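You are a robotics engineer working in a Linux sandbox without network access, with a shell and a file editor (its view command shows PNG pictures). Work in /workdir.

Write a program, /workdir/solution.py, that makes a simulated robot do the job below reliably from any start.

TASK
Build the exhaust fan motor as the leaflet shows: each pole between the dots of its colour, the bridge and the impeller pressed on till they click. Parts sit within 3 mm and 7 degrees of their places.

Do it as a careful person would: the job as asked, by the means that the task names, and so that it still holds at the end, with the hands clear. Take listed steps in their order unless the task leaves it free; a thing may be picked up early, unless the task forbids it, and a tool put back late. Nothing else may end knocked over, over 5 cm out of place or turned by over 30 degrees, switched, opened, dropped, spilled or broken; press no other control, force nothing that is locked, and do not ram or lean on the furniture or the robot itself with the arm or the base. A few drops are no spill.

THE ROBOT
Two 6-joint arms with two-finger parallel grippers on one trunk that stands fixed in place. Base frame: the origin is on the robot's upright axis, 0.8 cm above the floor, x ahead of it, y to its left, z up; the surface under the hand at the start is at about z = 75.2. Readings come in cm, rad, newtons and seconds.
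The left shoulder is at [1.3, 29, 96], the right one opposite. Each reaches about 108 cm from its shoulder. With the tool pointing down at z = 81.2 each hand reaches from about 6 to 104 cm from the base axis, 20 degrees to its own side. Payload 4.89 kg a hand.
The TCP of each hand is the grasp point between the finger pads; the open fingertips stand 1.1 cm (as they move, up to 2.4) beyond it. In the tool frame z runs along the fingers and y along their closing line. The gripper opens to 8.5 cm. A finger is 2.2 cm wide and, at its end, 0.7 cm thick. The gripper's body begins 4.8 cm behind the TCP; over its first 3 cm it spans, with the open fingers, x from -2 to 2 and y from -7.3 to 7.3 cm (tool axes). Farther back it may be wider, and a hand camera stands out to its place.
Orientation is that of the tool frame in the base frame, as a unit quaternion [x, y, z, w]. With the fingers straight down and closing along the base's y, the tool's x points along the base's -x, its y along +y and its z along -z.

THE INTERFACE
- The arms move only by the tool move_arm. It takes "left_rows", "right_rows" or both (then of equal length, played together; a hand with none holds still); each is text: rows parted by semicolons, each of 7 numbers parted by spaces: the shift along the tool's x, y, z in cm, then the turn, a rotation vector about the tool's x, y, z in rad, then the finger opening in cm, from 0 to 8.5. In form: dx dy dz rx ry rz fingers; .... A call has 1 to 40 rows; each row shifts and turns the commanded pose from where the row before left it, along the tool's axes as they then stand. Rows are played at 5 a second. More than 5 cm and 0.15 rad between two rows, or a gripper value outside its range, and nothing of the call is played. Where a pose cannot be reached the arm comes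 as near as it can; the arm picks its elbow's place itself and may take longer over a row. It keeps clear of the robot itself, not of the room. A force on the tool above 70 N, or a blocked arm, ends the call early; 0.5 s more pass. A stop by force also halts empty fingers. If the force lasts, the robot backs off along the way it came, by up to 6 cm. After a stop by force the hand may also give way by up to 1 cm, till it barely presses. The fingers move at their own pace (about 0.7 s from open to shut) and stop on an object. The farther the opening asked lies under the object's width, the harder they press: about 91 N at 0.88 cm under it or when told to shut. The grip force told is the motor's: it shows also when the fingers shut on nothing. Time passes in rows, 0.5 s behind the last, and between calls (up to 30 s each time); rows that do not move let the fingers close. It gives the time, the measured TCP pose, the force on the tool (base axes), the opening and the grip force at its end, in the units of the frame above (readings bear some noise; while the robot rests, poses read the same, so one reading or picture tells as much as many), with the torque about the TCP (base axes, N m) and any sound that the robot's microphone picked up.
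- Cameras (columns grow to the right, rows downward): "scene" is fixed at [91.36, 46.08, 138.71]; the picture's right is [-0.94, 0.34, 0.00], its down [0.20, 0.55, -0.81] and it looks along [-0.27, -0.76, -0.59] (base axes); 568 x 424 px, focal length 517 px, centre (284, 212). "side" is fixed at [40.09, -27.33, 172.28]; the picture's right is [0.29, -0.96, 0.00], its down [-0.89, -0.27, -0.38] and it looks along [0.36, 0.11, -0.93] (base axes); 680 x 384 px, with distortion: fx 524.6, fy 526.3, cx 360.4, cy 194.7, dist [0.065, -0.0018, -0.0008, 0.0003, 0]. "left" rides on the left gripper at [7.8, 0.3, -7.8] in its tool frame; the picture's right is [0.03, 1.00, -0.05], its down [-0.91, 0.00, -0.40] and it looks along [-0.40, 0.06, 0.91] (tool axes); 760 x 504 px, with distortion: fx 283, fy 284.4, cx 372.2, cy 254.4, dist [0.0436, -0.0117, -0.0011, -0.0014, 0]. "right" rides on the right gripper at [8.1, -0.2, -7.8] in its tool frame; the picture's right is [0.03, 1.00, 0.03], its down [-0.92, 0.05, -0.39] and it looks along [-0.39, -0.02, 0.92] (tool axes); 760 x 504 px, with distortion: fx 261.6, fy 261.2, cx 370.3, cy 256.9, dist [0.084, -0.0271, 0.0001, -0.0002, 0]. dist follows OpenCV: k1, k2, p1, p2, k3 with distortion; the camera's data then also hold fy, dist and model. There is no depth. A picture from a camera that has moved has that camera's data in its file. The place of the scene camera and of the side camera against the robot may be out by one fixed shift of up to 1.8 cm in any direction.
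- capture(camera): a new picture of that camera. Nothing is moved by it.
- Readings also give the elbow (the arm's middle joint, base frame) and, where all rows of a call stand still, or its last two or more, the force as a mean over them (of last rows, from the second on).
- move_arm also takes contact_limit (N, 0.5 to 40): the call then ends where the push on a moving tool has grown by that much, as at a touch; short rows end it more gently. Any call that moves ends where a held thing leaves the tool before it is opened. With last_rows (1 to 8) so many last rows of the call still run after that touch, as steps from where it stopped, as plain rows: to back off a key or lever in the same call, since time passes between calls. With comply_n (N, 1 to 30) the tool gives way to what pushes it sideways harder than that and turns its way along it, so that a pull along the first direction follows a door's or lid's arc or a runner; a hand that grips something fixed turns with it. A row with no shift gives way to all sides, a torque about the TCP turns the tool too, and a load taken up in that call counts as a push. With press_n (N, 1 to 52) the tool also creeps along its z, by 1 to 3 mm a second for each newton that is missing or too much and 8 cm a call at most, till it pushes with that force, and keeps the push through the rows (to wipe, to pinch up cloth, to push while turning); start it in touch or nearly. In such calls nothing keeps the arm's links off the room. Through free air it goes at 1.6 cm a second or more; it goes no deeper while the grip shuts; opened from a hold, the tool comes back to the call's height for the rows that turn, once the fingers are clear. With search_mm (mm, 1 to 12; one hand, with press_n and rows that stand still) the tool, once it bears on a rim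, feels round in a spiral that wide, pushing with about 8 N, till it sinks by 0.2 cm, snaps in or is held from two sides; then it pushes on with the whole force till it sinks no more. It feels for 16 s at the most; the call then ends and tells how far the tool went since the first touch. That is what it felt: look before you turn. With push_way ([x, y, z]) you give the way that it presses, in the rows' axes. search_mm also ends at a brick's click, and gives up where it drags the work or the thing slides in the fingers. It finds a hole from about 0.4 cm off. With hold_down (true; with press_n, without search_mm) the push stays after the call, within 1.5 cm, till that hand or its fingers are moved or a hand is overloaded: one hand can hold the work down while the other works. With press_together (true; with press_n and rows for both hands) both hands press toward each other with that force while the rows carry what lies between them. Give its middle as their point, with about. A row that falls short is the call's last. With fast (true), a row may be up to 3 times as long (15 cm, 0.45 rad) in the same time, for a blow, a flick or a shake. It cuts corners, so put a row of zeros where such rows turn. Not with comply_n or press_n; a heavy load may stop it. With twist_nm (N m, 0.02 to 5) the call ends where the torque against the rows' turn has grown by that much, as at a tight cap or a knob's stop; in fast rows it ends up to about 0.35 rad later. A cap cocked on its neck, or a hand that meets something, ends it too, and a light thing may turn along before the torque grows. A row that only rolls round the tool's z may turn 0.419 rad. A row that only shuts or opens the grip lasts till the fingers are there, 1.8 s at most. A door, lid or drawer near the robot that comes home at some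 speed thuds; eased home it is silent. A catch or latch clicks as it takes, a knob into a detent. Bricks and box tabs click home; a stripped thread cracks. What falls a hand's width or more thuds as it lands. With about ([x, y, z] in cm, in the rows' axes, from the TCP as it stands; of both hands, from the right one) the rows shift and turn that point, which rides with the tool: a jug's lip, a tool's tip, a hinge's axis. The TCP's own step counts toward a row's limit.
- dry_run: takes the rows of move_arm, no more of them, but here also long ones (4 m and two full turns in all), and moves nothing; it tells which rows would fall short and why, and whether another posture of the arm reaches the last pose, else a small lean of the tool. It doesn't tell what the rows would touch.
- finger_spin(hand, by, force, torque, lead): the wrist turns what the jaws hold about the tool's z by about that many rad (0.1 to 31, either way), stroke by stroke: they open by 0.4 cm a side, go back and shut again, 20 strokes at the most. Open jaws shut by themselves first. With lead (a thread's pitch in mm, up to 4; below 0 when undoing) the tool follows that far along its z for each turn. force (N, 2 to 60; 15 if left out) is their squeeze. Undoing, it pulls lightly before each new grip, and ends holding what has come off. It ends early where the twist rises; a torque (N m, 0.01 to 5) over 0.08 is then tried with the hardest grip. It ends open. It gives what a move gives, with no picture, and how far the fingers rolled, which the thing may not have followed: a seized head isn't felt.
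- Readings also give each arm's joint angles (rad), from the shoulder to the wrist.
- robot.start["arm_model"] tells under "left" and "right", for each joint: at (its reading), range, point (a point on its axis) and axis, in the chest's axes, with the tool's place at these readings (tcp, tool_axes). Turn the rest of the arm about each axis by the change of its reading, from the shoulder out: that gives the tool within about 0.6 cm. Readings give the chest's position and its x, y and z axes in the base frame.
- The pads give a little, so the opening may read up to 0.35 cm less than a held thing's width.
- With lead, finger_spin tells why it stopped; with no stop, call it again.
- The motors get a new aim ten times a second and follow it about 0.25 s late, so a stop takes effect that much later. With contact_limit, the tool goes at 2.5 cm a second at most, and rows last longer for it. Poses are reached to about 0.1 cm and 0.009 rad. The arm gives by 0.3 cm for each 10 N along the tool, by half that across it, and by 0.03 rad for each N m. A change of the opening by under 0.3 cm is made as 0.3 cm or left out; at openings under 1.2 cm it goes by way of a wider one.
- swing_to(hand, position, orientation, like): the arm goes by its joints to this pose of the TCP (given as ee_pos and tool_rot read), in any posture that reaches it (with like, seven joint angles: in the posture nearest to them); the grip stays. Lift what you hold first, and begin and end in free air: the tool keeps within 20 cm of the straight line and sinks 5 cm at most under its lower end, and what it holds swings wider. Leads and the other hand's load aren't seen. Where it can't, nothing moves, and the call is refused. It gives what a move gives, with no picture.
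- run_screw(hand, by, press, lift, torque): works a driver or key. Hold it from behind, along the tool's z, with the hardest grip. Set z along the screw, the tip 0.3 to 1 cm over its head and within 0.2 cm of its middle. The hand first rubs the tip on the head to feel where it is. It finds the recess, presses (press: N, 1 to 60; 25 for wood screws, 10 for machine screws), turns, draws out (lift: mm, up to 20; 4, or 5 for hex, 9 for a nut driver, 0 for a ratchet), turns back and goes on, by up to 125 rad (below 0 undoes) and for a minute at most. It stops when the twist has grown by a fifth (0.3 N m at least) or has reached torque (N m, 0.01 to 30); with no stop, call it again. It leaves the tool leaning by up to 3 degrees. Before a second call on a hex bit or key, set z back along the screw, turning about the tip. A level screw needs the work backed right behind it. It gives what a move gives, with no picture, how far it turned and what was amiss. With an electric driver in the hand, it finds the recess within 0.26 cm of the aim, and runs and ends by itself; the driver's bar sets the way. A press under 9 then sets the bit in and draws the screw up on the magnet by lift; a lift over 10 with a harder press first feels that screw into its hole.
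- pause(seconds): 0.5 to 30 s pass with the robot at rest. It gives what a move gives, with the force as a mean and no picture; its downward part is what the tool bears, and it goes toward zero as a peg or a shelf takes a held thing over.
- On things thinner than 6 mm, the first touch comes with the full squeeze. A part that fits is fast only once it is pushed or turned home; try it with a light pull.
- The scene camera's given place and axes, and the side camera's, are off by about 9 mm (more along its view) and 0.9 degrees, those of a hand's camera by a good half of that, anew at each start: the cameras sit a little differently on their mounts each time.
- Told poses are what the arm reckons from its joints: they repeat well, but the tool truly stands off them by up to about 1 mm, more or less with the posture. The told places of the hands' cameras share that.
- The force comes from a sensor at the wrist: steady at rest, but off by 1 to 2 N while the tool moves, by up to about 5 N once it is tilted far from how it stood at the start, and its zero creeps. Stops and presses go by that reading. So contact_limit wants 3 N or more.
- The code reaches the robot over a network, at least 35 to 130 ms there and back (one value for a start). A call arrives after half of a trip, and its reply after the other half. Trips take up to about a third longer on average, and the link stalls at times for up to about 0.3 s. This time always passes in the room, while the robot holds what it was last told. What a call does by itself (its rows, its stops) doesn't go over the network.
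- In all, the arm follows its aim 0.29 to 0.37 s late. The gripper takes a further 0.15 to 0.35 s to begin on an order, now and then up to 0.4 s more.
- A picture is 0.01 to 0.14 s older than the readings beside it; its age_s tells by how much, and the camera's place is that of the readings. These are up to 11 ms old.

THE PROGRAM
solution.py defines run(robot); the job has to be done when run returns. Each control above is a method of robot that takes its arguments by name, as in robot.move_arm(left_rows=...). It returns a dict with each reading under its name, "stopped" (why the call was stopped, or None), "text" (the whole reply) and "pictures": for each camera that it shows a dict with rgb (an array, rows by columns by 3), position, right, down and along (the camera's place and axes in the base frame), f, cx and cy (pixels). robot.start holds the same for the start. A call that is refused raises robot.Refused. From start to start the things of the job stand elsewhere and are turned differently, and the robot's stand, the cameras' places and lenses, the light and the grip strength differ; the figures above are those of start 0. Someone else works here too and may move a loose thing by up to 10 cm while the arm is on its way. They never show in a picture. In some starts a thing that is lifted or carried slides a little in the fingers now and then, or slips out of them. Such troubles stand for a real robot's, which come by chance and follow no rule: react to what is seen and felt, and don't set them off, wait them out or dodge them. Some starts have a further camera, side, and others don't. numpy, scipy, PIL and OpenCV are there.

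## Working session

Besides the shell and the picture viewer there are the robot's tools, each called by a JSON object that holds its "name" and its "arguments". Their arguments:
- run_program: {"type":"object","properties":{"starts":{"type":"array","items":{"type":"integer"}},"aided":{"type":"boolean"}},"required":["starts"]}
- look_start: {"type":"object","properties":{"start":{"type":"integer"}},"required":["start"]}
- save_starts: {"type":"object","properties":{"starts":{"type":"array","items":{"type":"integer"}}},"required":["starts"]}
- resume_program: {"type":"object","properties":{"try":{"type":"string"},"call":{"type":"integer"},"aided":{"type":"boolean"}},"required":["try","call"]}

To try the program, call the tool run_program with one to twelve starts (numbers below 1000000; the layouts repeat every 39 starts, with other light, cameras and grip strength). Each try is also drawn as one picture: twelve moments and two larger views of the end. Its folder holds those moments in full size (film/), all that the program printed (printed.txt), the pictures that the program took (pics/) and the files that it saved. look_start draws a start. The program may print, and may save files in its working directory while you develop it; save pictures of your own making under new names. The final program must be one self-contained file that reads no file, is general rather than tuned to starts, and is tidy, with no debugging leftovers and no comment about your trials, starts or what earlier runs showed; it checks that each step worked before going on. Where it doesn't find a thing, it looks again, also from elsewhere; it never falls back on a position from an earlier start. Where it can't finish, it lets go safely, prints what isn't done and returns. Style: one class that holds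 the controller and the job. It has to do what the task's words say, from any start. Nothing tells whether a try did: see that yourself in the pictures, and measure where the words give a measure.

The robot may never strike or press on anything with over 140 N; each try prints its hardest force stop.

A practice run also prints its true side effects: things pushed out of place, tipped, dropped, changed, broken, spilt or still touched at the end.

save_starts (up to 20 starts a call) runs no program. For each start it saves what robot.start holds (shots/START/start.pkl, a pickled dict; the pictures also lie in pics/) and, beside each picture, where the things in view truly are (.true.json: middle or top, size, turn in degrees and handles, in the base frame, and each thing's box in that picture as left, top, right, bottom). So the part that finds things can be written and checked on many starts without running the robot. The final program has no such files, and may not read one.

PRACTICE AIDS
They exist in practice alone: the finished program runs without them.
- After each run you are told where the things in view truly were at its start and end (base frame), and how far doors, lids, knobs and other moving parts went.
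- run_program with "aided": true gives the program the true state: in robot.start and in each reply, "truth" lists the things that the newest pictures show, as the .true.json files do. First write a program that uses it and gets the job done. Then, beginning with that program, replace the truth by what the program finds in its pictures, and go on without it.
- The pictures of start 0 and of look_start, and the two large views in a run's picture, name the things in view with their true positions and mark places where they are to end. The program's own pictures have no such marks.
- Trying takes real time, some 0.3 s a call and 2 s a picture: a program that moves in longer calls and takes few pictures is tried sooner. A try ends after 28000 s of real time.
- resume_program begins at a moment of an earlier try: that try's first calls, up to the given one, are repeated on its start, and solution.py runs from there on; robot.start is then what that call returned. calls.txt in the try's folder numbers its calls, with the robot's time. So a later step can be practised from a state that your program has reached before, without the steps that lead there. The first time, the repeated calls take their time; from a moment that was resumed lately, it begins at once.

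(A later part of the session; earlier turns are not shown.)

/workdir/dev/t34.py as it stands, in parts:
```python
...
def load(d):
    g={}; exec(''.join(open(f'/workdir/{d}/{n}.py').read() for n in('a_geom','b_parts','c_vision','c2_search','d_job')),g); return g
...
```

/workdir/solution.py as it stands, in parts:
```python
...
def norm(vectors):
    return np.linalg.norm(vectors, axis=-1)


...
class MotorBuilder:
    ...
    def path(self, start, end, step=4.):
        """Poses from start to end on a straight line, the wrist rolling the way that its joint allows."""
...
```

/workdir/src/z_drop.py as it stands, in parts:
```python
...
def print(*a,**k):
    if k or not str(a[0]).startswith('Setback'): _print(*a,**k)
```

```bash
cd /workdir && sed -n 880,1290p solution.py
```

```text
                part, self.load = self.load, None
                part.pose = self.tool() @ part.hold
                self.forget(part)
                raise Trouble(f'the {part.kind.name} slipped out of the fingers')
            if self.state['stopped']:
                return self.state['stopped']
        return None

    def route(self, goals, step):
        poses = [self.aim]
        for goal in goals:
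            poses += self.path(poses[-1], goal, step)
        return poses[1:]

    def move(self, *goals, step=4.):
        """Moves through the goals in free air, making up for any offset that a push has left in the arm's aim."""
        for _ in range(2):
            stopped = self.play(self.route(goals, step) + [goals[-1]])
            if stopped:
                raise Trouble(stopped)
            off, goals = inverse(self.aim) @ self.tool(), goals[-1:]
            arrived = norm(off[:3, 3]) < .25
            self.aim = self.aim @ nudge(np.r_[off[:3, 3], rotvec(off)] * (.4 if arrived else 1))
            if arrived:
                break

    def feel(self, *goals, step, limit=5.):
        """Moves through the goals till something is touched; tells whether it was."""
        return bool(self.play(self.route(goals, step), contact_limit=limit))

    def fingers(self, opening):
        self.opening = float(np.clip(opening, 0, 8.5))
        self.play([self.aim] * 4)

    def lowest(self, tool):
        """The height of the lowest point of the hand and its load."""
        corners = self.hand().corners
        if self.load:
            corners = np.r_[corners, moved(self.load.hold, self.load.kind.body.corners)]
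        return moved(tool, corners)[:, 2].min()

    def headroom(self):
        """How high the hand keeps over the board: over any part, while one is unaccounted for."""
        return 11.5 if self.missing() else 5.

    def travel(self, goal):
        """Goes up, across over all that stands on the way, and down to the goal."""
        cloud = self.cloud()
        across = [self.aim] + self.path(self.aim, goal)
        height = self.station[2, 3] + self.headroom()
        radius = max(11, norm(moved(self.load.hold, self.load.kind.body.corners)).max() + 1.5 if self.load else 0)
        for pose in across:
            height = max(height, cloud[norm(cloud[:, :2] - pose[:2, 3]) < radius, 2].max(initial=0) + 1.2)
        rise = max(height - self.lowest(pose) + pose[2, 3] for pose in across)
        start, end = (shift(Z * max(rise - pose[2, 3], 0)) @ pose for pose in (self.aim, goal))
        for pull in (0, 3, 6, 10):
            middle = self.path(start, end, 2.)
            middle = shift(self.station[:3, :3] @ [-pull, pull, 0]) @ middle[len(middle) // 2]
            if all(self.reachable(pose, -.4) for pose in self.path(start, middle) + self.path(middle, end)[:-1]):
                break
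        self.move(start, middle, end, goal)

    # ---- what stands where

    def bodies(self, but=None):
        """The frame, the holders and the parts that are not in the hand, each with its pose."""
        parts = [(part.kind.body, part.pose) for part in self.parts if part is not but and part is not self.load]
        return [(self.frame_body, self.frame), (self.holders, self.station)] + parts

    def cloud(self, but=None):
        return np.vstack([surface(body, pose) for body, pose in self.bodies(but)])

    def seated(self):
        return [part for part in self.parts if part.seat is not None]

    def loose(self):
        return [part for part in self.parts if part.seat is None]

    def place_of(self, part):
        """The part's balance point in the frame's axes, at the kit's nominal size."""
        return moved(inverse(self.frame) @ part.pose, part.kind.balance) / self.scale

    def clearance(self, tool, opening, cloud):
        """How far the hand keeps from the points of the cloud (up to 1), and from the room."""
        hand = self.hand(opening)
        corners = moved(tool, hand.corners)
        cloud = cloud[cloud[:, 2] > corners[:, 2].min() - 1]
        cloud = cloud[cloud[:, 0] < corners[:, 0].max() + 1]
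        return gap(hand, moved(inverse(tool), cloud), 1.), gap(self.room, moved(inverse(self.station), corners))

    # ---- the camera

    def snap(self):
        view = make_view(self.robot.capture(camera='right')['pictures']['right'])
        self.brackets.append(inverse(self.tool()) @ view.told)
        mean = np.median(self.brackets, 0)
        bracket = axes(mean[:3, 1], mean[:3, 2], mean[:3, 3])
        view.pose, view.tool = view.told @ self.mount, view.told @ inverse(bracket)
        fingers = Record(solids=self.hand(self.state['right_grip_width']).solids[3:])
        view.screens = [(fingers, inverse(bracket))]
        return view

    def viewpoint(self, target, distance, heading, tilt, lean=0.):
        """The tool pose that looks at the target; the camera stands on the side opposite to the heading."""
        tool = turn(-lean * X) @ turn(Z * heading) @ turn(Y * tilt) @ DOWN
        bracket = self.brackets[0]
        return shift(target - moved(tool @ bracket, distance * Z)) @ tool

    def look(self, target, distance, heading=0., tilt=0.):
        """A picture of the target, from as near the asked side as the wall and the things allow."""
        cloud = self.cloud()
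        changes = grid([0, 3, 6, 10], [0, .2, .4], [0, .15, .3, .45, .6, .75, -.2, -.4], [0, .5, -.5])
        for extra, back, lean, swing in changes[np.argsort(np.abs(changes) @ [.1, 1.2, 1, 2.5])]:
            tool = self.viewpoint(target, distance + extra, heading + swing, tilt, lean)
            tool = shift(target) @ turn(-back * Y) @ shift(-target) @ tool
            if self.reachable(tool, 1.) and self.lowest(tool) > self.station[2, 3] + self.headroom() - .5:
                things, room = self.clearance(tool, self.opening, cloud)
                if things >= 1 and room > 2:
                    self.travel(tool)
                    return self.snap()
        raise Trouble('there is no free place to look from')

    def find_frame(self):
        """A first picture of the frame's dots, from afar."""
        for x, y, z in ((60, -27, 104), (68, -27, 104), (54, -22, 104), (72, -20, 104), (72, -30, 100), (60, -30, 100)):
            self.move(shift(x, y, z) @ turn(-.1 * Y) @ DOWN)
            view = self.snap()
            dots = find_dots(view, ROUGH_RIM_HEIGHT)
            if dots:
                self.station = self.frame = dots.pose
                return view
        raise Trouble('the motor frame was not found')

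    def calibrate(self, views):
        """Measures the frame, the kit's scale and how the camera truly sits, on the frame's dots."""
        sightings = [(view, find_dots(view, self.frame[2, 3] + RIM)) for view in views]
        sightings = [(view, dots) for view, dots in sightings if dots and norm((dots.pose - self.frame)[:2, 3]) < 4]
        if len(sightings) < 3:
            raise Trouble('the dots on the frame were not made out')
        spread = np.array([.5, .5, 1, .02, .02, .02, 5, 5, 5, .002, .002, .2, .1])

        def errors(x):
            places = moved(self.station @ nudge(x[6:12]), DOTS * (1 + x[12]))
            misses = [project(view, places[dots.which], view.told @ nudge(x)) - dots.pixels for view, dots in sightings]
            return np.r_[np.concatenate(misses).ravel(), .3 * x / spread]

        x = least_squares(errors, np.zeros(13), loss='soft_l1', f_scale=.3).x
        self.mount, self.frame, self.scale = nudge(x), self.station @ nudge(x[6:12]), 1 + x[12]
        self.station = axes(self.frame[:3, 1], Z, self.frame[:3, 3])
        self.frame_body, self.holders = shape(frame_pieces(), self.scale), shape(holder_pieces(), self.scale)
        self.room, self.kinds = room_shape(self.scale), make_kinds(self.scale)
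        votes = np.zeros(4)
        for view, dots in sightings:
            np.add.at(votes, dots.which // 2, dots.colours - .5)
        self.slot_colours = ['blue' if vote > 0 else 'red' for vote in votes]
        board = moved(self.station, grid(np.arange(-7., 10), np.r_[-22:-11, 12:23], [0]))
        for view in views:
            view.pose = view.told @ self.mount
        tints = [sample(tint(view), project(view, board[in_sight(view, board)])) for view in views]
        self.wood = np.median(np.vstack(tints), 0)

    def survey(self, stands, swing=0.):
        """Pictures of several places of the station."""
        self.opening = 8.5
        return [self.look(moved(self.station, [x, y, 2]), distance, heading + swing, tilt)
                for x, y, distance, heading, tilt in stands]

    def get_bearings(self):
        """Takes the left hand out of the way, measures the frame, and gives pictures of the whole station."""
        self.robot.move_arm(left_rows=';'.join(['3 3 -1.2 0 0 0 8.5'] * 5))
        views = [self.find_frame()]
        for distance, heading in ((24, -1.9), (20, 1.9), (17.5, .6), (21, -.7), (23, 1.3), (26, 0), (20, -1.3)):
            if len(views) < 4:
                self.move(self.viewpoint(moved(self.frame, RIM * Z), distance, heading, .1))
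                view = self.snap()
                if find_dots(view, ROUGH_RIM_HEIGHT):
                    views.append(view)
        self.calibrate(views)
        views += self.survey(SLANTS + SURVEY)
        self.calibrate(views)
        return views

    def follow_frame(self, views):
        """Measures the frame anew, with what sits in it. Gives how it has moved, or None if it isn't seen."""
        others = self.bodies()[1:] + ([(self.load.kind.body, self.tool() @ self.load.hold)] if self.load else [])
        pose, share = fit(views, self.frame_body, self.frame, STEADY, others)
        for view in views:
            dots = share < SURE and find_dots(view, self.frame[2, 3] + RIM * self.scale)
            for way in POCKETS[:2] if dots else ():
                start = shift(*dots.pose[:2, 3], self.frame[2, 3]) @ turn(rotvec(dots.pose)) @ way
                by_dots = fit(views, self.frame_body, start, LEVEL, [])
                pose, share = max((pose, share), by_dots, key=lambda entry: entry[1])
        if share < FAIR + .15:
            return None
        change, self.frame = pose @ inverse(self.frame), pose
        for part in self.seated():
            part.pose = change @ part.pose
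        return change

    # ---- finding parts

    def ground(self, points):
        """The height of the board or the bench under each point."""
        plan = moved(inverse(self.station), points)[..., :2] / self.scale
        return self.station[2, 3] - BOARD_THICKNESS * self.scale * ((plan < BOARD[0]) | (plan > BOARD[2])).any(-1)

    def likely_places(self, views, kind, places, others):
        """Those of the places that are free and show the kind's main paint in most pictures."""
        places = places[vacant(places, others)]
        shown, seen = np.zeros((2, len(places)))
        for view in views:
            paint = cv2.blur(np.float32(view.maps['paint'][list(PAINTS).index(kind.paint)]), (3, 3))
            paint = cv2.dilate(paint, np.ones((33, 33), np.uint8))
            pixels = project(view, places)
            clear = (places - view.pose[:3, 3]) @ view.pose[:3, 2] < sample(view.maps['depth'], pixels)
            shown, seen = shown + clear * sample(paint, pixels), seen + clear
        share = shown / (seen + .5)
        return places[share > max(.6 * share.max(initial=0), .2)]

    def resting_poses(self, views, kind, area, up, others):
        """Poses of the balance point all over the area, with this side of the part up."""
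        corners = moved(lying(up), kind.body.corners - kind.balance)
        folds = kind.folds if up[2] else 1
        count = int(2 * PI * norm(corners[:, :2]).max() / .7 / folds) + 1 if folds else 1
        turns = np.array([(turn(Z * 2 * PI * k / count / max(folds, 1)) @ lying(up))[:3, :3] for k in range(count)])
        places = np.c_[area[:, :2], self.ground(area) - corners[:, 2].min()]
        if kind.name == 'bridge':
            places = np.r_[places, places + RAIL * self.scale * Z]
        places = self.likely_places(views, kind, places, others)
        return stack(np.tile(turns, (len(places), 1, 1)), np.repeat(places, count, 0))

    def loose_poses(self, views, kind, area, others, count=250000):
        """Poses of the balance point at any height and slant, as of a part that leans or sticks in a seat."""
        places = np.vstack([level(area[:, :2], self.station[2, 3] + z) for z in np.arange(-.3, 11, .6)])
        places = self.likely_places(views, kind, places, others)
        random = np.random.default_rng(0)
        places = random.choice(places, count) + random.uniform(-.3, .3, (count, 3)) if len(places) else area[:1]
        angles = np.arange(0, 1.3 if kind.round_seat else .1, .1)
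        seated = [shift(z * Z) @ self.frame @ seat @ turn(Z * angle) @ shift(kind.balance)
                  for seat in kind.seats for z in np.arange(0, kind.entry + .5, .3) for angle in angles]
        return np.r_[stack(Rotation.from_quat(random.normal(size=(len(places), 4))).as_matrix(), places), seated]

    def judge(self, views, kind, pose, others, spread=FREE):
        """Refines a pose; gives it with a merit that tells how well the pictures bear it out."""
        pose, share = fit(views, kind.body, pose, spread, others)
        middle = np.array([pose @ shift(kind.balance)])
        rivals = [each for each in self.kinds.values() if each.name.split()[-1] == kind.name.split()[-1]]
        paints = {each.name: rate(views, each, middle, 1.)[1, 0] for each in rivals}
        possible = vacant(middle[:, :3, 3], others[2:])[0] and max(paints, key=paints.get) == kind.name
        shown = sum(shown_share(view, kind.body, pose, others) for view in views)
        return Record(pose=pose, merit=possible * share * min(.5 + 2 * paints[kind.name], 1) * min(shown / 1.45, 1))

    def find(self, kind, views, others):
        """The best match in the pictures for a part of this kind that is none of the other bodies."""
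        area = moved(self.station, WORK_AREA[gaps(self.room, WORK_AREA + 1.5 * Z) > 0])
        for view in views:
            prepare(view, self.wood, others)

        def best_of(poses, loose, count):
            poses = climb(views, kind, poses, loose, 20 * count) if len(poses) else poses
            return [self.judge(views, kind, pose @ shift(-kind.balance), others)
                    for pose in poses[vacant(poses[:, :3, 3], others)][:count]]

        found = [self.judge(views, kind, shift(height * Z) @ self.frame @ kind.seats[seat], others)
                 for seat in self.open_seats(kind) for height in ((.1, .5, .9, 1.3, 1.7) if kind.clicks else (0,))]
        for up in kind.ups:
            found += best_of(self.resting_poses(views, kind, area, up, others), False, 3)
        if not any(each.merit > PROOF[kind.name] + .06 for each in found):
            found += best_of(self.loose_poses(views, kind, area, others), True, 12)
        best = max(found, key=lambda each: each.merit, default=Record(pose=self.frame, merit=0.))
        twins = [self.judge(views, kind, best.pose @ twin, others) for twin in kind.twins]
        return max([best] + twins, key=lambda each: each.merit)

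    def missing(self):
        """The kinds of which a part is unaccounted for, once for each such part."""
        return [kind for kind in self.kinds.values()
                for _ in range(len(self.seats_for(kind)) - sum(part.kind is kind for part in self.parts))]

    def take_stock(self, views, leniency=0.):
        """Checks the loose parts that the pictures show, and looks in them for those that aren't where they were."""
        for part in self.loose():
            kind, others = part.kind, self.bodies(part)
            showing = [view for view in views if norm((view.pose - part.pose)[:3, 3]) < 30
                       and inside(view, project(view, moved(part.pose, kind.body.corners))).all()
                       and shown_share(view, kind.body, part.pose, others) > .55]
            if len(showing) > 1:
                part.pose, share = fit(showing, kind.body, part.pose, FREE, others)
                if FAIR + .07 <= share < PROOF[kind.name]:
                    found = self.find(kind, showing, others)
                    part.pose = found.pose if found.merit > share + .05 else part.pose
                if share < FAIR + .07:
                    self.forget(part)
            elif showing and fit(showing, kind.body, part.pose, LEVEL, others)[1] < FAIR:
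                self.forget(part)
        for kind in sorted(self.missing(), key=lambda each: list(PAINTS).index(each.paint)):
            found = self.find(kind, views, self.bodies())
            if found.merit > PROOF[kind.name] - leniency:
                seat = self.seat_of(kind, found.pose)
                self.parts.append(Record(kind=kind, pose=found.pose, seat=seat, tries=0))

    def forget(self, part):
        self.parts = [each for each in self.parts if each is not part]
        self.last_seen = np.r_[moved(part.pose, part.kind.balance)[:2], self.station[2, 3] + 2]

    def round_up(self):
        """Looks for missing parts: where one was last seen, then all over the work place."""
        views = []
        if self.missing() and self.last_seen is not None:
            self.opening = 8.5
            views += [self.look(self.last_seen, 22, heading, tilt) for heading, tilt in ((-1.2, 0), (0, .3), (1.2, 0))]
            self.take_stock(views)
        if self.missing():
            views += self.survey(SURVEY + OUTSKIRTS * (self.searches % 2), self.random.uniform(-.6, .6))
            self.take_stock(views, min(.03 * self.searches, .12))
        self.searches = self.searches + 1 if self.missing() else 0

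    def examine(self, part):
        """Measures a part from close by, from two sides."""
        kind, side = part.kind, np.copysign(.8, self.posture(self.aim)[1])
        middle, swing = moved(part.pose, kind.balance), self.random.uniform(-.15, .15) * min(1 + self.setbacks, 4)
        self.opening = 7.
        views = [self.look(middle, 13 + kind.radius / 2, heading + swing, 0) for heading in (-side, side)]
        self.take_stock(views)
        if not any(each is part for each in self.parts):
            raise Trouble(f'the {kind.name} is no longer where it was')
        if kind.twins:
            ways = [fit(views, kind.body, part.pose @ way, FREE, self.bodies(part)) for way in [np.eye(4), *kind.twins]]
            part.pose = max(ways, key=lambda entry: entry[1])[0]

    # ---- choosing a grip

    def holds(self, part):
        """Tool poses that could grip the part as it lies, the handiest first; after a miss, others get their chance."""
        found = []
        steps = grid([0, -.4, .4, -.8, .8], [0.], [0, -.25, .25, -.5, .5])
        for way in part.kind.grips:
            across = part.pose[:3, :3] @ way.axis
            if abs(across[2]) > .65:
                continue
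            inward = unit(across * across[2] - Z)
            price = way.cost + 2 * abs(across[2]) + self.misses * self.random.uniform(0, 2)
            for sign, lean, spot in product((1, -1), LEANS, moved(part.pose, way.spots)):
                facing = axes(sign * across, inward, spot) @ turn(Y * lean)
                tool = facing @ shift(-fingertip(way.width) * Z)
                if way.width < .7 and moved(inverse(tool) @ part.pose, part.kind.balance)[0] < -.9:
                    continue  # The fingers would hide the part from the camera.
                sunk = self.ground(spot) + .05 - moved(tool, fingertips(way.width))[:, 2].min() - steps @ facing[2, :3]
                offsets = steps + np.outer(np.maximum(sunk, 0), facing[2, :3])
                face = moved(inverse(facing) @ part.pose, way.face) - offsets[:, None]
                covered = (np.abs(face[..., 0]) < 1.05) & (face[..., 2] < -.05) & (face[..., 2] > -3.6)
                for offset, points, under in zip(offsets, face, covered):
                    extent = norm(points[under][:, ::2].std(0)) if under.sum() > 3 else 0
                    if extent > .13:
                        depth = min(-points[under, 2].min(), .8)
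                        cost = price + 2 * abs(lean) + .5 / extent + .4 / depth - .5 + .6 * norm(offset)
                        found.append(Record(cost=cost, tool=tool @ shift(offset), way=way))
        return sorted(found, key=lambda hold: hold.cost)

    def crowding(self, tool, opening, cloud, heights, wanted):
        """The price of having the hand here and on the way out from here; infinite where it touches something."""
        least = wanted
        for height in heights:
            things, room = self.clearance(backed(tool, height), opening, cloud)
            if min(things, room) < .04:
                return np.inf
            least = min(least, things)
        return 20 * (wanted - least) ** 2

    def within_reach(self, tool):
        return tool[2, 2] < -.55 and self.reachable(tool, .6) and self.reachable(backed(tool, 5))

    def choose_goal(self, hold, width, goals, cloud, limit=np.inf):
        """The price and the best of the goals for a part that has the pose hold in the tool's axes."""
        ends = [(goal, goal.pose @ inverse(hold)) for goal in goals]
        ends = [(goal.cost + .15 * abs(self.posture(end)[1]) + 2 * (1 + end[2, 2]), goal, end)
                for goal, end in ends if end[2, 3] > goal.above and self.within_reach(end)]
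        best = np.inf, None
        for price, goal, end in sorted(ends, key=lambda entry: entry[0]):
            if price < min(limit, best[0]):
                price += self.crowding(end, width + .5, cloud, (0,), .4)
                best = min(best, (price, goal), key=lambda entry: entry[0])
        return best

    def choose_grip(self, part, goals):
        """The best grip that both takes the part and sets it at one of the goals; None if there is none."""
        cloud, own = self.cloud(part), surface(part.kind.body, part.pose)
        near_start = cloud[norm(cloud - part.pose[:3, 3]) < 22]
        best, least = Record(cost=np.inf), min(goal.cost for goal in goals)
        for hold in self.holds(part):
            tool, width = hold.tool, hold.way.width
            if hold.cost + least > best.cost - .3:
                break
            if not self.within_reach(tool) or gap(self.hand(width + .3), moved(inverse(tool), own), .2) < .08:
                continue
            cost, opening = min((self.crowding(tool, width + play, near_start, (0, 1.5), .6) + price, width + play)
                                for play, price in ((1.2, 0), (.6, .3), (.35, 2.)))
            cost += hold.cost + .15 * abs(self.posture(tool)[1])
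            if cost + least < best.cost:
                price, goal = self.choose_goal(inverse(tool) @ part.pose, width, goals, cloud, best.cost - cost)
                if cost + price < best.cost:
                    best = Record(cost=cost + price, tool=tool, way=hold.way, opening=opening, goal=goal)
        return best if best.cost < np.inf else None

    def plan(self, part, due=True):
        """A grip that seats a part that is due, else one that sets it down more upright, else just in the open."""
        if abs(part.pose[2, 2]) < .9:
            corners = moved(part.pose, part.kind.body.corners)
            sunk = self.ground(corners) - corners[:, 2]
            part.pose = shift(sunk[sunk < .25].max(initial=0) * Z) @ part.pose
            if not part.kind.folds:
                part.pose = axes(np.cross(part.pose[:3, 2], Z), part.pose[:3, 2], part.pose[:3, 3])
```

```bash
cd /workdir && sed -n 1290,1700p solution.py
```

```text
                part.pose = axes(np.cross(part.pose[:3, 2], Z), part.pose[:3, 2], part.pose[:3, 3])
            elif part.kind.folds == 2 and part.pose[2, 0] < 0:
                part.pose = part.pose @ turn(PI * Z)
        return ((self.choose_grip(part, self.seat_goals(part.kind)) if due else None)
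                or self.choose_grip(part, self.rest_goals(part, True))
                or self.choose_grip(part, self.rest_goals(part, False)))

    def way_out(self, part, grip):
        """The pull to the side, if one is needed, after which the gripped part rises without catching on something."""
        body, cloud = part.kind.body, self.cloud(part)
        cloud = cloud[norm((cloud - part.pose[:3, 3])[:, :2]) < 16]
        apart = cloud[gaps(body, moved(inverse(part.pose), cloud), .3) > .22]

        def catches(pull):
            places = np.r_[np.linspace(0 * Z, pull, 10), pull + np.outer(np.arange(0, 9, .2), Z)]
            return sum((gaps(body, moved(inverse(part.pose), apart - place), .2) < .14).sum() for place in places)

        if part.seat is not None or catches(0 * Z) < 3:
            return 0 * Z
        pulls = [level(circle(length, count=12), .5) for length in (1, 2, 3, 4.5)]
        pulls = [pull for pull in np.vstack(pulls) if self.within_reach(shift(pull) @ grip.tool)
                 and self.crowding(shift(pull) @ grip.tool, grip.way.width, cloud, (0, 1.5), .2) < np.inf
                 and gap(self.room, moved(inverse(self.station) @ shift(pull) @ part.pose, body.corners)) > 0]
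        return min([0 * Z] + pulls, key=lambda pull: catches(pull) + norm(pull))

    def plan_shove(self, part):
        """Where the shut fingertips start, and the way that they go, to push a part toward the open."""
        body, middle, cloud = part.kind.body, moved(part.pose, part.kind.balance), self.cloud(part)
        own, cloud = surface(body, part.pose), cloud[norm(cloud - middle) < 22]
        toward_the_open = unit(moved(self.station, REST_SPOTS[0]) - middle)
        options = []
        for way in level(circle(1., count=16), 0) @ self.station[:3, :3].T:
            price = self.random.uniform(0, .4) - .5 * way @ toward_the_open
            for pose in (shift(length * way + .2 * Z) @ part.pose for length in np.linspace(1, SHOVE, 4)):
                free = gap(body, moved(inverse(pose), cloud), 2.)
                blocked = min(free + .1, gap(self.room, moved(inverse(self.station) @ pose, body.corners))) < 0
                price += 1.5 * blocked - .3 * free
            heights = np.arange(own[:, 2].max() - .25, own[:, 2].min(), -.3)
            for z, aside, *lean in grid(heights, [0, -.8, .8], [0, -.35, .35], [0, -.35, .35]):
                spot = np.r_[middle[:2], z + norm(lean)] + aside * np.cross(Z, way)
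                options.append((price + .5 * z + 2 * norm(lean) + .5 * abs(aside), way, shift(spot) @ turn([*lean, 0])))
        for _, way, tips in sorted(options, key=lambda option: option[0])[:1200]:
            for quarter in POCKETS:
                over = tips @ axes(way, -Z, fingertip(0) * Z) @ quarter
                starts = (shift(-back * way) @ over for back in np.arange(1, 12, .3))
                start = next((tool for tool in starts if gap(self.hand(0), moved(inverse(tool), own), .3) > .2), None)
                if start is None:
                    continue
                stroke = [shift(length * way) @ start for length in np.linspace(0, SHOVE, 4)]
                if all(self.within_reach(tool) and not self.crowding(tool, 0, cloud, (0,), .2) for tool in stroke):
                    return start, way
        raise Trouble(f'the {part.kind.name} can be neither gripped nor pushed as it lies')

    # ---- where parts go

    def seats_for(self, kind):
        """The numbers of the kind's seats; a pole's lie between the dots of its colour."""
        return [seat for seat in range(len(kind.seats))
                if 'pole' not in kind.name or self.slot_colours[seat] in kind.name]

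    def open_seats(self, kind):
        taken = [part.seat for part in self.parts if part.kind is kind]
        return [seat for seat in self.seats_for(kind) if seat not in taken]

    def seat_goals(self, kind):
        """Poses in the open seats. The pockets beside the posts admit fewer grips, so the others are kept for last."""
        count = kind.folds or 12
        return [Record(seat=seat, pose=self.frame @ kind.seats[seat] @ turn(Z * k * 2 * PI / count) @ way,
                       entry=kind.entry, above=0., cost=.6 * (kind.name == 'separator' and seat % 2 == 0))
                for seat in self.open_seats(kind) for k in range(count) for way in kind.ways_up]

    def rest_goals(self, part, better):
        """Poses on a free spot to set the part down in; if better, only ones that are upright or nearer to it.

        A lying part is best left with its top end away from the wall.
        One that is let go aslant is held by its upper end.
        """
        kind, cloud = part.kind, self.cloud(part)
        spots = moved(self.station, REST_SPOTS)
        spot = max(spots, key=lambda each: min(norm((cloud - each)[:, :2]).min(), kind.radius + 4))
        in_the_open = norm((spots - part.pose[:3, 3])[:, :2]).min() < 4
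        goals = []
        for up in [*kind.ups, *(kind.slants if better and in_the_open else ())]:
            aslant = np.abs(up).max() < 1
            for angle in np.arange(12) * PI / 6 if up[2] == 1 or up[2] > part.pose[2, 2] + .4 or not better else ():
                pose = turn(Z * angle) @ lying(up)
                middle, heights = moved(pose, kind.balance), moved(pose, kind.body.corners)[:, 2]
                pose = shift(*(spot - middle)[:2], self.ground(spot) - heights.min()) @ pose
                cost = 10 - 4 * up[2] - 1.5 * pose[1, 2]
                cost += 9 * aslant * max(-pose[0, 2], 0) + (up[2] < 0) * abs(pose[0, 1])
                cost += self.random.uniform(0, 3) * (in_the_open and not better)
                above = aslant * (self.ground(spot) + np.ptp(heights) - 2.5)
                goals += [Record(seat=None, pose=pose @ way, cost=cost, entry=.7, above=above) for way in kind.ways_up]
        return goals

    def seat_of(self, kind, pose):
        """The open seat in which a part with this pose sits (or waits for its click), or None."""
        for goal in self.seat_goals(kind):
            off = moved(pose, kind.balance) - moved(goal.pose, kind.balance)
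            angle = norm((pose - goal.pose)[:3, 2]) if kind.round_seat else norm(rotvec(inverse(goal.pose) @ pose))
            if norm(off[:2]) < .24 and -.3 < off[2] < (ENTERED if kind.clicks else .2) and angle < .1:
                return goal.seat
        return None

    # ---- handling a part

    def holding(self):
        return abs(self.state['right_grip_width'] - self.load.width) < .22

    def take(self, part, grip):
        """Looks once more from just over the part, grips it and lifts it free."""
        kind, others = part.kind, self.bodies(part)
        hold, pull = inverse(grip.tool) @ part.pose, self.way_out(part, grip)
        self.opening = grip.opening
        tips = moved(grip.tool, fingertips(self.opening))
        rise = moved(part.pose, kind.body.corners)[:, 2].max() + .9 - tips[:, 2].min()
        stretch = fingertip(grip.way.width) - fingertip(self.opening)
        to_the_ground = (tips[:, 2] - self.ground(tips)).min() < stretch + .12
        self.travel(backed(grip.tool, rise))
        pose, share = fit([self.snap()], kind.body, part.pose, LEVEL, others)
        if share < FAIR or norm((pose - part.pose)[:3, 3]) > .35:
            self.forget(part)
            raise Trouble(f'the {kind.name} has been moved')
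        tool = pose @ inverse(hold)
        self.feel(backed(tool, rise - .5), backed(tool, -(stretch + .2) * to_the_ground), step=.4)
        if (self.tool() - tool)[2, 3] > .4:
            raise Trouble(f'the fingers met something on the way to the {kind.name}')
        if to_the_ground:
            self.move(backed(self.tool(), stretch + .02))
        self.fingers(grip.way.width - grip.way.squeeze)
        part.width = self.state['right_grip_width']
        if abs(part.width - grip.way.width) > .25 or self.state['right_grip_force'] < 4:
            self.forget(part)
            raise Trouble(f'the fingers did not get the {kind.name}')
        off = inverse(self.tool()) @ tool
        part.hold = nudge(np.r_[off[:3, 3], rotvec(off)] * [1, 0, 1, 0, 1, 0]) @ hold
        part.down, part.seat, self.load = -tool[2, :3], None, part
        start, free = self.aim, shift(pull) @ self.aim
        if self.feel(free, shift((4 if pull.any() else 1.5) * Z) @ free, step=.5, limit=9.):
            self.feel(start, step=.3, limit=20.)
            self.release()
            raise Trouble(f'the {kind.name} is caught on something')

    def shove(self, part):
        """Pushes a part that offers no grip; it has to be looked for afterwards."""
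        start, way = self.plan_shove(part)
        self.opening = 0.
        self.travel(backed(start, 4.5))
        if not self.feel(start, step=.4):
            self.feel(shift(SHOVE * way) @ start, step=.4, limit=9.)
            part.pose = shift((self.aim - start)[:3, 3]) @ part.pose
        self.forget(part)
        self.move(shift(-.2 * way) @ self.aim, backed(shift(-.2 * way) @ self.aim, 5), step=1.2)

    def measure_hold(self, view, in_doubt):
        """Finds how the load sits in the fingers. It may have slid as its weight pulled; if in doubt, any way."""
        part, others, pads = self.load, self.bodies(), view.tool @ shift(1.8 * Z)
        kind, known = part.kind, view.tool @ part.hold
        pulls = [part.down, -view.tool[2, :3]][:1 + (norm(part.down + view.tool[2, :3]) > .3)]
        starts = [(known, 0.)] + [(view.tool @ shift(length * unit(pull * [1, 0, 1])) @ part.hold, .08 * length)
                                  for pull in pulls for length in np.arange(.2, 1.3, .2)]
        if in_doubt:
            prepare(view, self.wood, others)
            x, z, angle = grid(np.arange(-.9, 1, .1), np.arange(-.9, 1, .1), np.arange(-.3, .31, .03)).T
            slides = stack(Rotation.from_rotvec(np.outer(angle, Y)).as_matrix(), np.c_[x, 0 * x, z])
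            tried = pads @ slides @ inverse(pads) @ known
            price = .04 + .1 * np.hypot(x, z) + .4 * np.abs(angle)
            merits = np.dot([1, .45], rate([view], kind, tried @ shift(kind.balance), 1.)) - price
            starts += [(tried[k], price[k]) for k in leaders(tried, merits, 8, .25)]
        fits = [(*fit([view], kind.body, start, PINCHED, others, pads), price) for start, price in starts]
        pose, share, _ = max(fits, key=lambda entry: entry[1] - entry[2])
        if share > FAIR:
            part.hold = inverse(view.tool) @ pose
        elif not in_doubt:
            self.measure_hold(view, True)

    def line_up(self, goal, in_doubt):
        """Brings the load just over the goal, by sight."""
        part = self.load
        over = shift((goal.entry + 1.2) * Z) @ goal.pose @ inverse(part.hold)
        if norm((over - self.aim)[:2, 3]) < 1 and norm(rotvec(inverse(over) @ self.aim)) < .1:
            self.move(over, step=1.)
        else:
            self.travel(over)
        view = self.snap()
        self.measure_hold(view, in_doubt)
        if goal.seat is not None:
            change = self.follow_frame([view])
            if change is None or norm((change @ goal.pose - goal.pose)[:3, 3]) > .6:
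                raise Trouble('the frame is no longer where it was')
            goal.pose = change @ goal.pose
        if self.clearance(goal.pose @ inverse(part.hold), part.width, self.cloud())[0] < -.1:
            raise Trouble(f'the {part.kind.name} slid too far in the fingers')
        self.move(shift((goal.entry + .5) * Z) @ goal.pose @ inverse(part.hold))

    def height_over(self, goal):
        """How far the load still is above the goal."""
        return moved(self.tool() @ self.load.hold - goal.pose, self.load.kind.balance)[2]

    def press(self, force, **options):
        self.play([self.aim] * 6, press_n=force, push_way=(-self.aim[2, :3]).tolist(), **options)

    def clicked(self):
        return any(sound in self.sounds for sound in ('snap', 'click'))

    def put(self, goal):
        """Lowers the load into the goal till it bears, and lets it go."""
        part, kind, into_seat = self.load, self.load.kind, goal.seat is not None
        entered = min(ENTERED, kind.entry - .75) if into_seat else ENTERED
        self.sounds = ''
        for attempt in range(4):
            self.line_up(goal, attempt > 1)
            self.feel(shift(-.7 * Z) @ goal.pose @ inverse(part.hold), step=.15)
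            if self.height_over(goal) > entered and into_seat and attempt:
                self.press(9, search_mm=1 + attempt)
                self.press(2)
            if self.height_over(goal) <= entered:
                break
            self.move(shift((goal.entry + .8 - self.height_over(goal)) * Z) @ self.aim, step=.5)
        else:
            raise Trouble(f'the {kind.name} does not go in')
        if into_seat and (kind.clicks or self.height_over(goal) > .15):
            self.press(9)
            self.press(2)
        if into_seat and self.clicked():
            self.clicked_on.add(kind.name)
        self.release()

    def release(self):
        part, self.load = self.load, None
        part.pose = self.tool() @ part.hold
        self.fingers(part.width + .5)
        self.move(backed(self.aim, 5.5), step=1.2)

    def check_seated(self, part, seat):
        """Looks whether the part sits in its seat, from two more sides if one picture leaves a doubt."""
        kind, view, others = part.kind, self.snap(), self.bodies(part)
        fits = [fit([view], kind.body, start, [.12, .12, .08, .03, .03, .04], others) for start in (seat, part.pose)]
        part.pose, share = fits[0] if fits[0][1] > fits[1][1] - .04 else fits[1]
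        if share < SURE or self.seat_of(kind, part.pose) is None:
            self.examine(part)
        part.seat = self.seat_of(kind, part.pose)
        if part.seat is None:
            raise Trouble(f'the {kind.name} does not sit right')

    def press_home(self, part):
        """Pushes with the shut fingertips on a part that lies on its seat, till it clicks."""
        spot = part.pose[:3, 3] + self.frame[:3, :3] @ part.kind.clicks * self.scale
        tool = axes(self.frame[:3, 0], -Z, spot + fingertip(0) * Z)
        self.travel(backed(tool, 5))
        self.fingers(0)
        self.sounds = ''
        self.feel(backed(tool, -.6), step=.3)
        if abs(self.tool()[2, 3] - tool[2, 3]) > .45:
            part.seat = None
            raise Trouble(f'the {part.kind.name} was not felt on its seat')
        for force in (25, 35, 44, 52):
            if not self.clicked():
                self.press(force)
        for _ in range(4):
            if not self.clicked() and norm(np.array(self.state['right_ft_force'])) < 61:
                self.play([backed(self.aim, -.15)] * 3)
        if self.clicked():
            self.clicked_on.add(part.kind.name)
        self.press(2)
        self.move(backed(self.aim, 5), step=1.2)
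        if part.kind.name not in self.clicked_on:
            part.seat = None
            raise Trouble(f'the {part.kind.name} did not click')

    def make_room(self, stray):
        """Sets aside one of the parts put in last, if the stray one lies deep between them; tells whether it did."""
        x, y, z = self.place_of(stray)
        layers = [[part for part in self.seated() if part.kind.name in step] for step in STEPS]
        if np.hypot(x, y) > 7 or z > RIM + .7 or self.clicked_on or not any(layers):
            return False
        for part in sorted(next(filter(None, layers[::-1])), key=lambda each: norm(self.place_of(each) - [x, y, z])):
            grip = self.plan(part, due=False)
            if grip:
                self.take(part, grip)
                self.put(grip.goal)
                return True
        return False

    def next_part(self, names):
        """A part that has fallen into the frame, else the handiest loose one of these kinds."""
        def price(part):
            grip = self.plan(part, part.kind.name in names)
            return (grip.cost if grip else 99) + part.tries

        choice = [part for part in self.loose() if norm(self.place_of(part)[:2]) < 7]
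        choice = choice or [part for part in self.loose() if part.kind.name in names]
        if not choice:
            raise Trouble(f'no further {names[0].split()[-1]} was found')
        return min(choice, key=price) if len(choice) > 1 else choice[0]

    def advance(self, names):
        """Brings one part of these kinds into its seat, or a step nearer to it."""
        for part in self.seated():
            if part.kind.name in names and part.kind.clicks:
                return self.press_home(part)
        self.round_up()
        part = self.next_part(names)
        part.tries += 1
        self.examine(part)
        grip = self.plan(part, part.kind.name in names)
        if not grip or (self.misses > 2 and abs(part.pose[2, 2]) < .98):
            self.misses = 0
            return self.make_room(part) or self.shove(part)
        self.misses += 1
        self.take(part, grip)
        self.misses = 0
        self.put(grip.goal)
        if grip.goal.above:
            self.forget(part)
        return None if grip.goal.seat is None else self.check_seated(part, grip.goal.pose)

    def free_hand(self):
        """Sets down what is still held, and lifts the open hand clear."""
        part = self.load
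        if not part:
            self.fingers(max(self.opening, self.state['right_grip_width'] + .5 * (self.state['right_grip_force'] > 4)))
            return self.move(backed(self.aim, np.clip(self.station[2, 3] + 14 - self.lowest(self.aim), 0, 6)), step=1.5)
        self.move(shift(3 * Z) @ self.aim, step=1.)
        goals = self.rest_goals(part, False)
        goal = self.choose_goal(part.hold, part.width, goals, self.cloud())[1]
        pose = goal.pose if goal else shift((goals[0].pose - self.aim @ part.hold)[:3, 3]) @ self.aim @ part.hold
        self.travel(shift(5 * Z) @ pose @ inverse(part.hold))
        self.feel(shift(-9 * Z) @ self.aim, step=.25)
        return self.release()

    def undone(self, names):
        """What is left to do for these kinds of part, in words."""
        left = []
        for name in names:
            empty = len(self.open_seats(self.kinds[name]))
            if empty:
                left.append(f'{empty} x {name} not in place')
            elif self.kinds[name].clicks and name not in self.clicked_on:
                left.append(f'{name} not clicked on')
        return left

    def review(self):
        """Looks where the frame stands and, unless a missing part may hide them, whether the parts still sit in it."""
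        for stand in OVERVIEWS:
            view, = self.survey([stand])
            if self.follow_frame([view]) is not None:
                break
        for part in sorted(self.seated(), key=lambda each: -each.pose[2, 3]):
            body, others = part.kind.body, self.bodies(part)
            if self.missing() or shown_share(view, body, part.pose, others) < .6:
                continue
            if fit([view], body, part.pose, FREE, others)[1] < FAINT:
                print(f'The {part.kind.name} is no longer seen in its seat.')
                self.clicked_on.discard(part.kind.name)
                self.forget(part)

    def recover(self):
        """Frees the hand and looks over the work."""
        for _ in range(3):
            try:
                self.free_hand()
                return self.review()
            except Trouble as trouble:
                print(f'While freeing the hand: {trouble}.')
        raise Trouble('the hand could not be freed')

    def assemble(self):
        """Always works on the first step that isn't done, as long as that step hasn't been tried too often."""
        self.take_stock(self.get_bearings())
        tries, setbacks = Counter(), Counter()
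        while step := next(filter(self.undone, STEPS), None):
            tries[step] += 1
            self.setbacks = setbacks[step]
            if tries[step] > 40 or self.setbacks > 14:
                raise Trouble('a step could not be finished')
            try:
                self.advance(step)
                if not self.undone(step):
                    self.review()
            except Trouble as trouble:
                print(f'Setback: {trouble}.')
                setbacks[step] += 1
                self.recover()

    def retire(self):
        """Sets down whatever is still held, right under the hand, and takes the hand away from the work."""
        if self.load:
            self.feel(shift(-25 * Z) @ self.aim, step=.3)
            self.release()
        if self.kinds:
            self.travel(self.station @ shift(-20, 8, 26) @ DOWN)

    def build(self):
        for stage in (self.assemble, self.retire):
            try:
                stage()
            except (Trouble, self.robot.Refused) as trouble:
                print(f'Stopped: {trouble}.')
        left = self.undone(self.kinds) if self.kinds else ['nothing is built']
        print('Not done: ' + '; '.join(left) + '.' if left else 'The motor is built.')


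def run(robot):
    MotorBuilder(robot).build()
```

```bash
cd /workdir && cat > dev/final_check.py <<'EOF'
import numpy as np
# order: red, sep, blue, sep, red, sep, blue, sep, rotor, bridge, impeller, frame  (x y z turn), true end states
E = {
217:"64.5 -30.4 80.8 140;72.5 -32.7 81.3 -176;70.5 -29.8 80.8 49;62.9 -33.4 81.3 -176;70.9 -35.8 80.8 -41;68.0 -37.9 81.3 94;65.0 -36.3 80.8 -130;67.3 -28.3 81.3 -86;67.7 -33.0 83.1 12;67.7 -33.1 85.1 -86;67.7 -33.2 87.7 -86;67.7 -33.1 81.4 -86",
220:"65.6 -37.0 79.3 -47;62.8 -29.1 79.8 -92;59.6 -36.8 79.3 -137;62.4 -38.7 79.8 88;59.8 -30.8 79.3 133;67.5 -34.0 79.8 178;65.8 -31.0 79.3 43;57.8 -33.7 79.8 -2;62.6 -33.9 81.6 163;62.6 -33.9 83.6 -92;62.6 -34.1 86.3 -92;62.6 -33.9 79.9 -92",
221:"73.1 -35.8 80.4 140;71.5 -39.0 80.9 -175;73.6 -41.9 80.4 -130;81.2 -38.1 80.9 -175;79.6 -41.4 80.4 -40;75.9 -33.8 80.9 95;79.1 -35.3 80.4 50;76.8 -43.4 80.9 95;76.4 -38.6 82.7 -37;76.3 -38.6 84.7 -85;76.4 -38.7 87.4 -85;76.3 -38.6 81.0 -85",
223:"67.7 -38.8 80.2 -49;69.8 -36.0 80.7 176;68.2 -32.8 80.2 41;65.4 -30.8 80.7 -94;62.2 -32.4 80.2 131;60.2 -35.3 80.7 176;61.8 -38.4 80.2 -139;64.7 -40.4 80.7 86;65.0 -35.7 82.5 -168;65.0 -35.6 84.5 -94;65.0 -35.8 87.2 -94;65.0 -35.6 80.8 -94",
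225:"76.8 -36.0 80.8 138;80.1 -43.8 81.3 92;82.8 -35.8 80.8 47;84.8 -38.7 81.3 -178;83.1 -41.8 80.8 -43;75.0 -39.1 81.3 -178;76.9 -42.0 80.8 -133;79.7 -34.0 81.3 92;79.9 -38.9 83.1 -10;79.9 -38.9 85.2 -88;79.9 -39.1 87.9 -88;79.9 -38.9 81.4 -88",
227:"74.0 -36.9 79.8 -47;71.4 -29.0 80.3 -93;74.3 -30.8 79.8 43;71.0 -38.5 80.3 87;68.4 -30.6 79.8 132;66.4 -33.5 80.3 177;68.1 -36.6 79.8 -137;76.0 -34.0 80.3 177;71.2 -33.7 82.1 163;71.2 -33.7 84.1 -93;71.2 -33.9 86.8 -92;71.2 -33.7 80.4 -93",
228:"64.7 -41.9 80.5 -52;62.7 -33.7 81.0 -97;58.8 -41.1 80.5 -142;57.4 -38.0 81.0 174;59.5 -35.2 80.5 128;66.9 -39.2 81.0 174;65.4 -35.9 80.5 38;61.6 -43.3 81.0 83;62.2 -38.5 82.7 59;62.1 -38.5 84.8 -97;62.2 -38.7 87.4 -97;62.1 -38.5 81.1 -97",
229:"79.4 -39.9 80.5 -38;75.9 -33.0 81.0 97;78.9 -34.3 80.5 51;76.9 -41.9 81.0 97;73.3 -34.9 80.5 142;80.9 -36.8 81.0 -173;74.0 -40.6 80.5 -130;71.9 -37.9 81.0 -173;76.4 -37.4 82.6 -76;76.3 -37.4 84.5 -83;76.4 -37.6 87.0 -83;76.3 -37.4 81.1 -83",
231:"76.8 -38.4 79.3 133;75.1 -41.1 79.7 177;76.6 -44.0 79.3 -138;83.8 -41.6 79.7 177;82.0 -44.2 79.3 -48;79.2 -45.7 79.7 87;82.3 -38.7 79.3 43;79.7 -37.0 79.7 87;79.4 -41.3 81.3 -146;79.4 -41.3 83.2 -93;79.4 -41.5 85.6 -92;79.4 -41.3 79.8 -93",
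232:"78.5 -28.6 80.6 139;81.9 -35.5 81.0 94;78.9 -34.1 80.6 -130;77.0 -31.4 81.0 -176;84.6 -33.6 80.6 -41;86.1 -30.7 81.0 -176;84.2 -28.1 80.6 50;81.2 -26.6 81.0 94;81.6 -31.1 82.7 -8;81.6 -31.1 84.6 -86;81.6 -31.3 87.0 -84;81.6 -31.1 81.1 -86",
233:"78.4 -37.5 80.3 -41;74.9 -30.0 80.8 94;78.0 -31.6 80.3 49;75.5 -39.6 80.8 94;72.0 -31.9 80.3 139;80.0 -34.4 80.8 -176;72.4 -37.9 80.3 -131;70.4 -35.0 80.8 -176;75.2 -34.7 82.6 -79;75.2 -34.7 84.6 -86;75.2 -34.9 87.3 -86;75.2 -34.7 80.9 -86",
4711:"66.5 -39.2 79.8 -44;63.5 -41.0 80.3 91;60.5 -39.3 79.8 -134;63.2 -31.4 80.3 91;60.3 -33.2 79.8 137;58.6 -36.3 80.3 2;66.3 -33.1 79.8 47;68.2 -36.1 80.3 -179;63.4 -36.3 82.1 -116;63.4 -36.2 84.2 -89;63.4 -36.4 86.8 -91;63.4 -36.2 80.5 -89"}
w = lambda a, p: (a + p / 2) % p - p / 2
for s, t in E.items():
    a = np.array([r.split() for r in t.split(';')], float)
    f = a[-1]
    p = ((a[:-1, 0] - f[0]) + 1j * (a[:-1, 1] - f[1])) * np.exp(-1j * np.radians(f[3] + 90))
    z, ang = a[:-1, 2] - f[2], a[:-1, 3] - f[3] - 90
    k = np.abs(p[1:8:2]).mean() / 4.7
    errs, angs = [], []
    for i in range(8):
        base = 45 if i % 2 == 0 else 0
        th = np.round((np.degrees(np.angle(p[i])) - base) / 90) * 90 + base
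        r, h = (4.12, -.55) if i % 2 == 0 else (4.7, -.05)
        errs.append(np.hypot(abs(p[i] - k * r * np.exp(1j * np.radians(th))), z[i] - k * h))
        angs.append(abs(w(ang[i] - th, 360 if i % 2 == 0 else 180)))
    errs += [np.hypot(abs(p[8]), z[8] - 1.65 * k), np.hypot(abs(p[9]), z[9] - 3.625 * k), np.hypot(abs(p[10]), z[10] - 6.13 * k)]
    angs += [abs(w(ang[9] + 90, 180)), abs(w(ang[10] + 90, 72))]
    print(s, 'scale %.3f' % k, 'max off %.2f cm' % max(errs), '(without impeller %.2f)' % max(errs[:-1]), 'max turn %.0f deg' % max(angs))
EOF
python dev/final_check.py
python - <<'EOF'
import glob, json, os, sys
import numpy as np, cv2
sys.path.insert(0,'/workdir')
import solution as S
from PIL import Image
tiles=[]
frames={217:(67.7,-33.1,81.4),220:(62.6,-33.9,79.9),221:(76.3,-38.6,81.0),223:(65,-35.6,80.8),225:(79.9,-38.9,81.4),227:(71.2,-33.7,80.4),228:(62.1,-38.5,81.1),229:(76.3,-37.4,81.1),231:(79.4,-41.3,79.8),232:(81.6,-31.1,81.1),233:(75.2,-34.7,80.9),4711:(63.4,-36.2,80.5)}
for s,f in frames.items():
    d=glob.glob(f'/workdir/runs/02[78]_start{s}')[0]
    c=[]
    for j in sorted(glob.glob(d+'/pics/*_right.json')):
        m=json.load(open(j))
        m=m.get('camera',m)
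        pos=np.array(m['position']); al=np.array(m['along'])
        v=np.array(f)-[0,0,1.8]-pos
        dist=np.linalg.norm(v)
        n=int(os.path.basename(j)[:3])
        if n>60 and dist>22 and v@al/dist>.997: c.append((n,j,m))
    n,j,m=c[1] if len(c)>1 else c[0]
    im=np.array(Image.open(j[:-4]+'png').convert('RGB'))
    cx,cy=int(m['cx']),int(m['cy'])
    t=cv2.resize(im[cy-115:cy+115,cx-115:cx+115],(345,345),interpolation=cv2.INTER_CUBIC)
    cv2.putText(t,f'{s} #{n}',(4,18),0,.6,(255,255,0),2)
    tiles.append(t)
os.makedirs('/workdir/dev/pics',exist_ok=True)
Image.fromarray(np.vstack([np.hstack(tiles[i:i+4]) for i in (0,4,8)])).save('/workdir/dev/pics/final_dots.png')
EOF
for d in runs/027_* runs/028_*; do cmp -s $d/solution.py solution.py && echo -n "same " || echo -n "DIFF "; done; echo; grep -nE "open\(|truth|pickle|TODO|debug" solution.py; rm -rf __pycache__
```

```text
217 scale 1.024 max off 0.13 cm (without impeller 0.13) max turn 1 deg
220 scale 1.027 max off 0.22 cm (without impeller 0.12) max turn 0 deg
221 scale 1.031 max off 0.16 cm (without impeller 0.12) max turn 0 deg
223 scale 1.024 max off 0.23 cm (without impeller 0.10) max turn 0 deg
225 scale 1.043 max off 0.23 cm (without impeller 0.09) max turn 1 deg
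227 scale 1.017 max off 0.26 cm (without impeller 0.11) max turn 1 deg
228 scale 1.023 max off 0.23 cm (without impeller 0.13) max turn 1 deg
229 scale 0.959 max off 0.22 cm (without impeller 0.18) max turn 2 deg
231 scale 0.927 max off 0.23 cm (without impeller 0.15) max turn 1 deg
232 scale 0.960 max off 0.20 cm (without impeller 0.15) max turn 2 deg
233 scale 1.023 max off 0.24 cm (without impeller 0.12) max turn 0 deg
4711 scale 1.022 max off 0.20 cm (without impeller 0.19) max turn 2 deg
same same same same same same same same same same same same 
```

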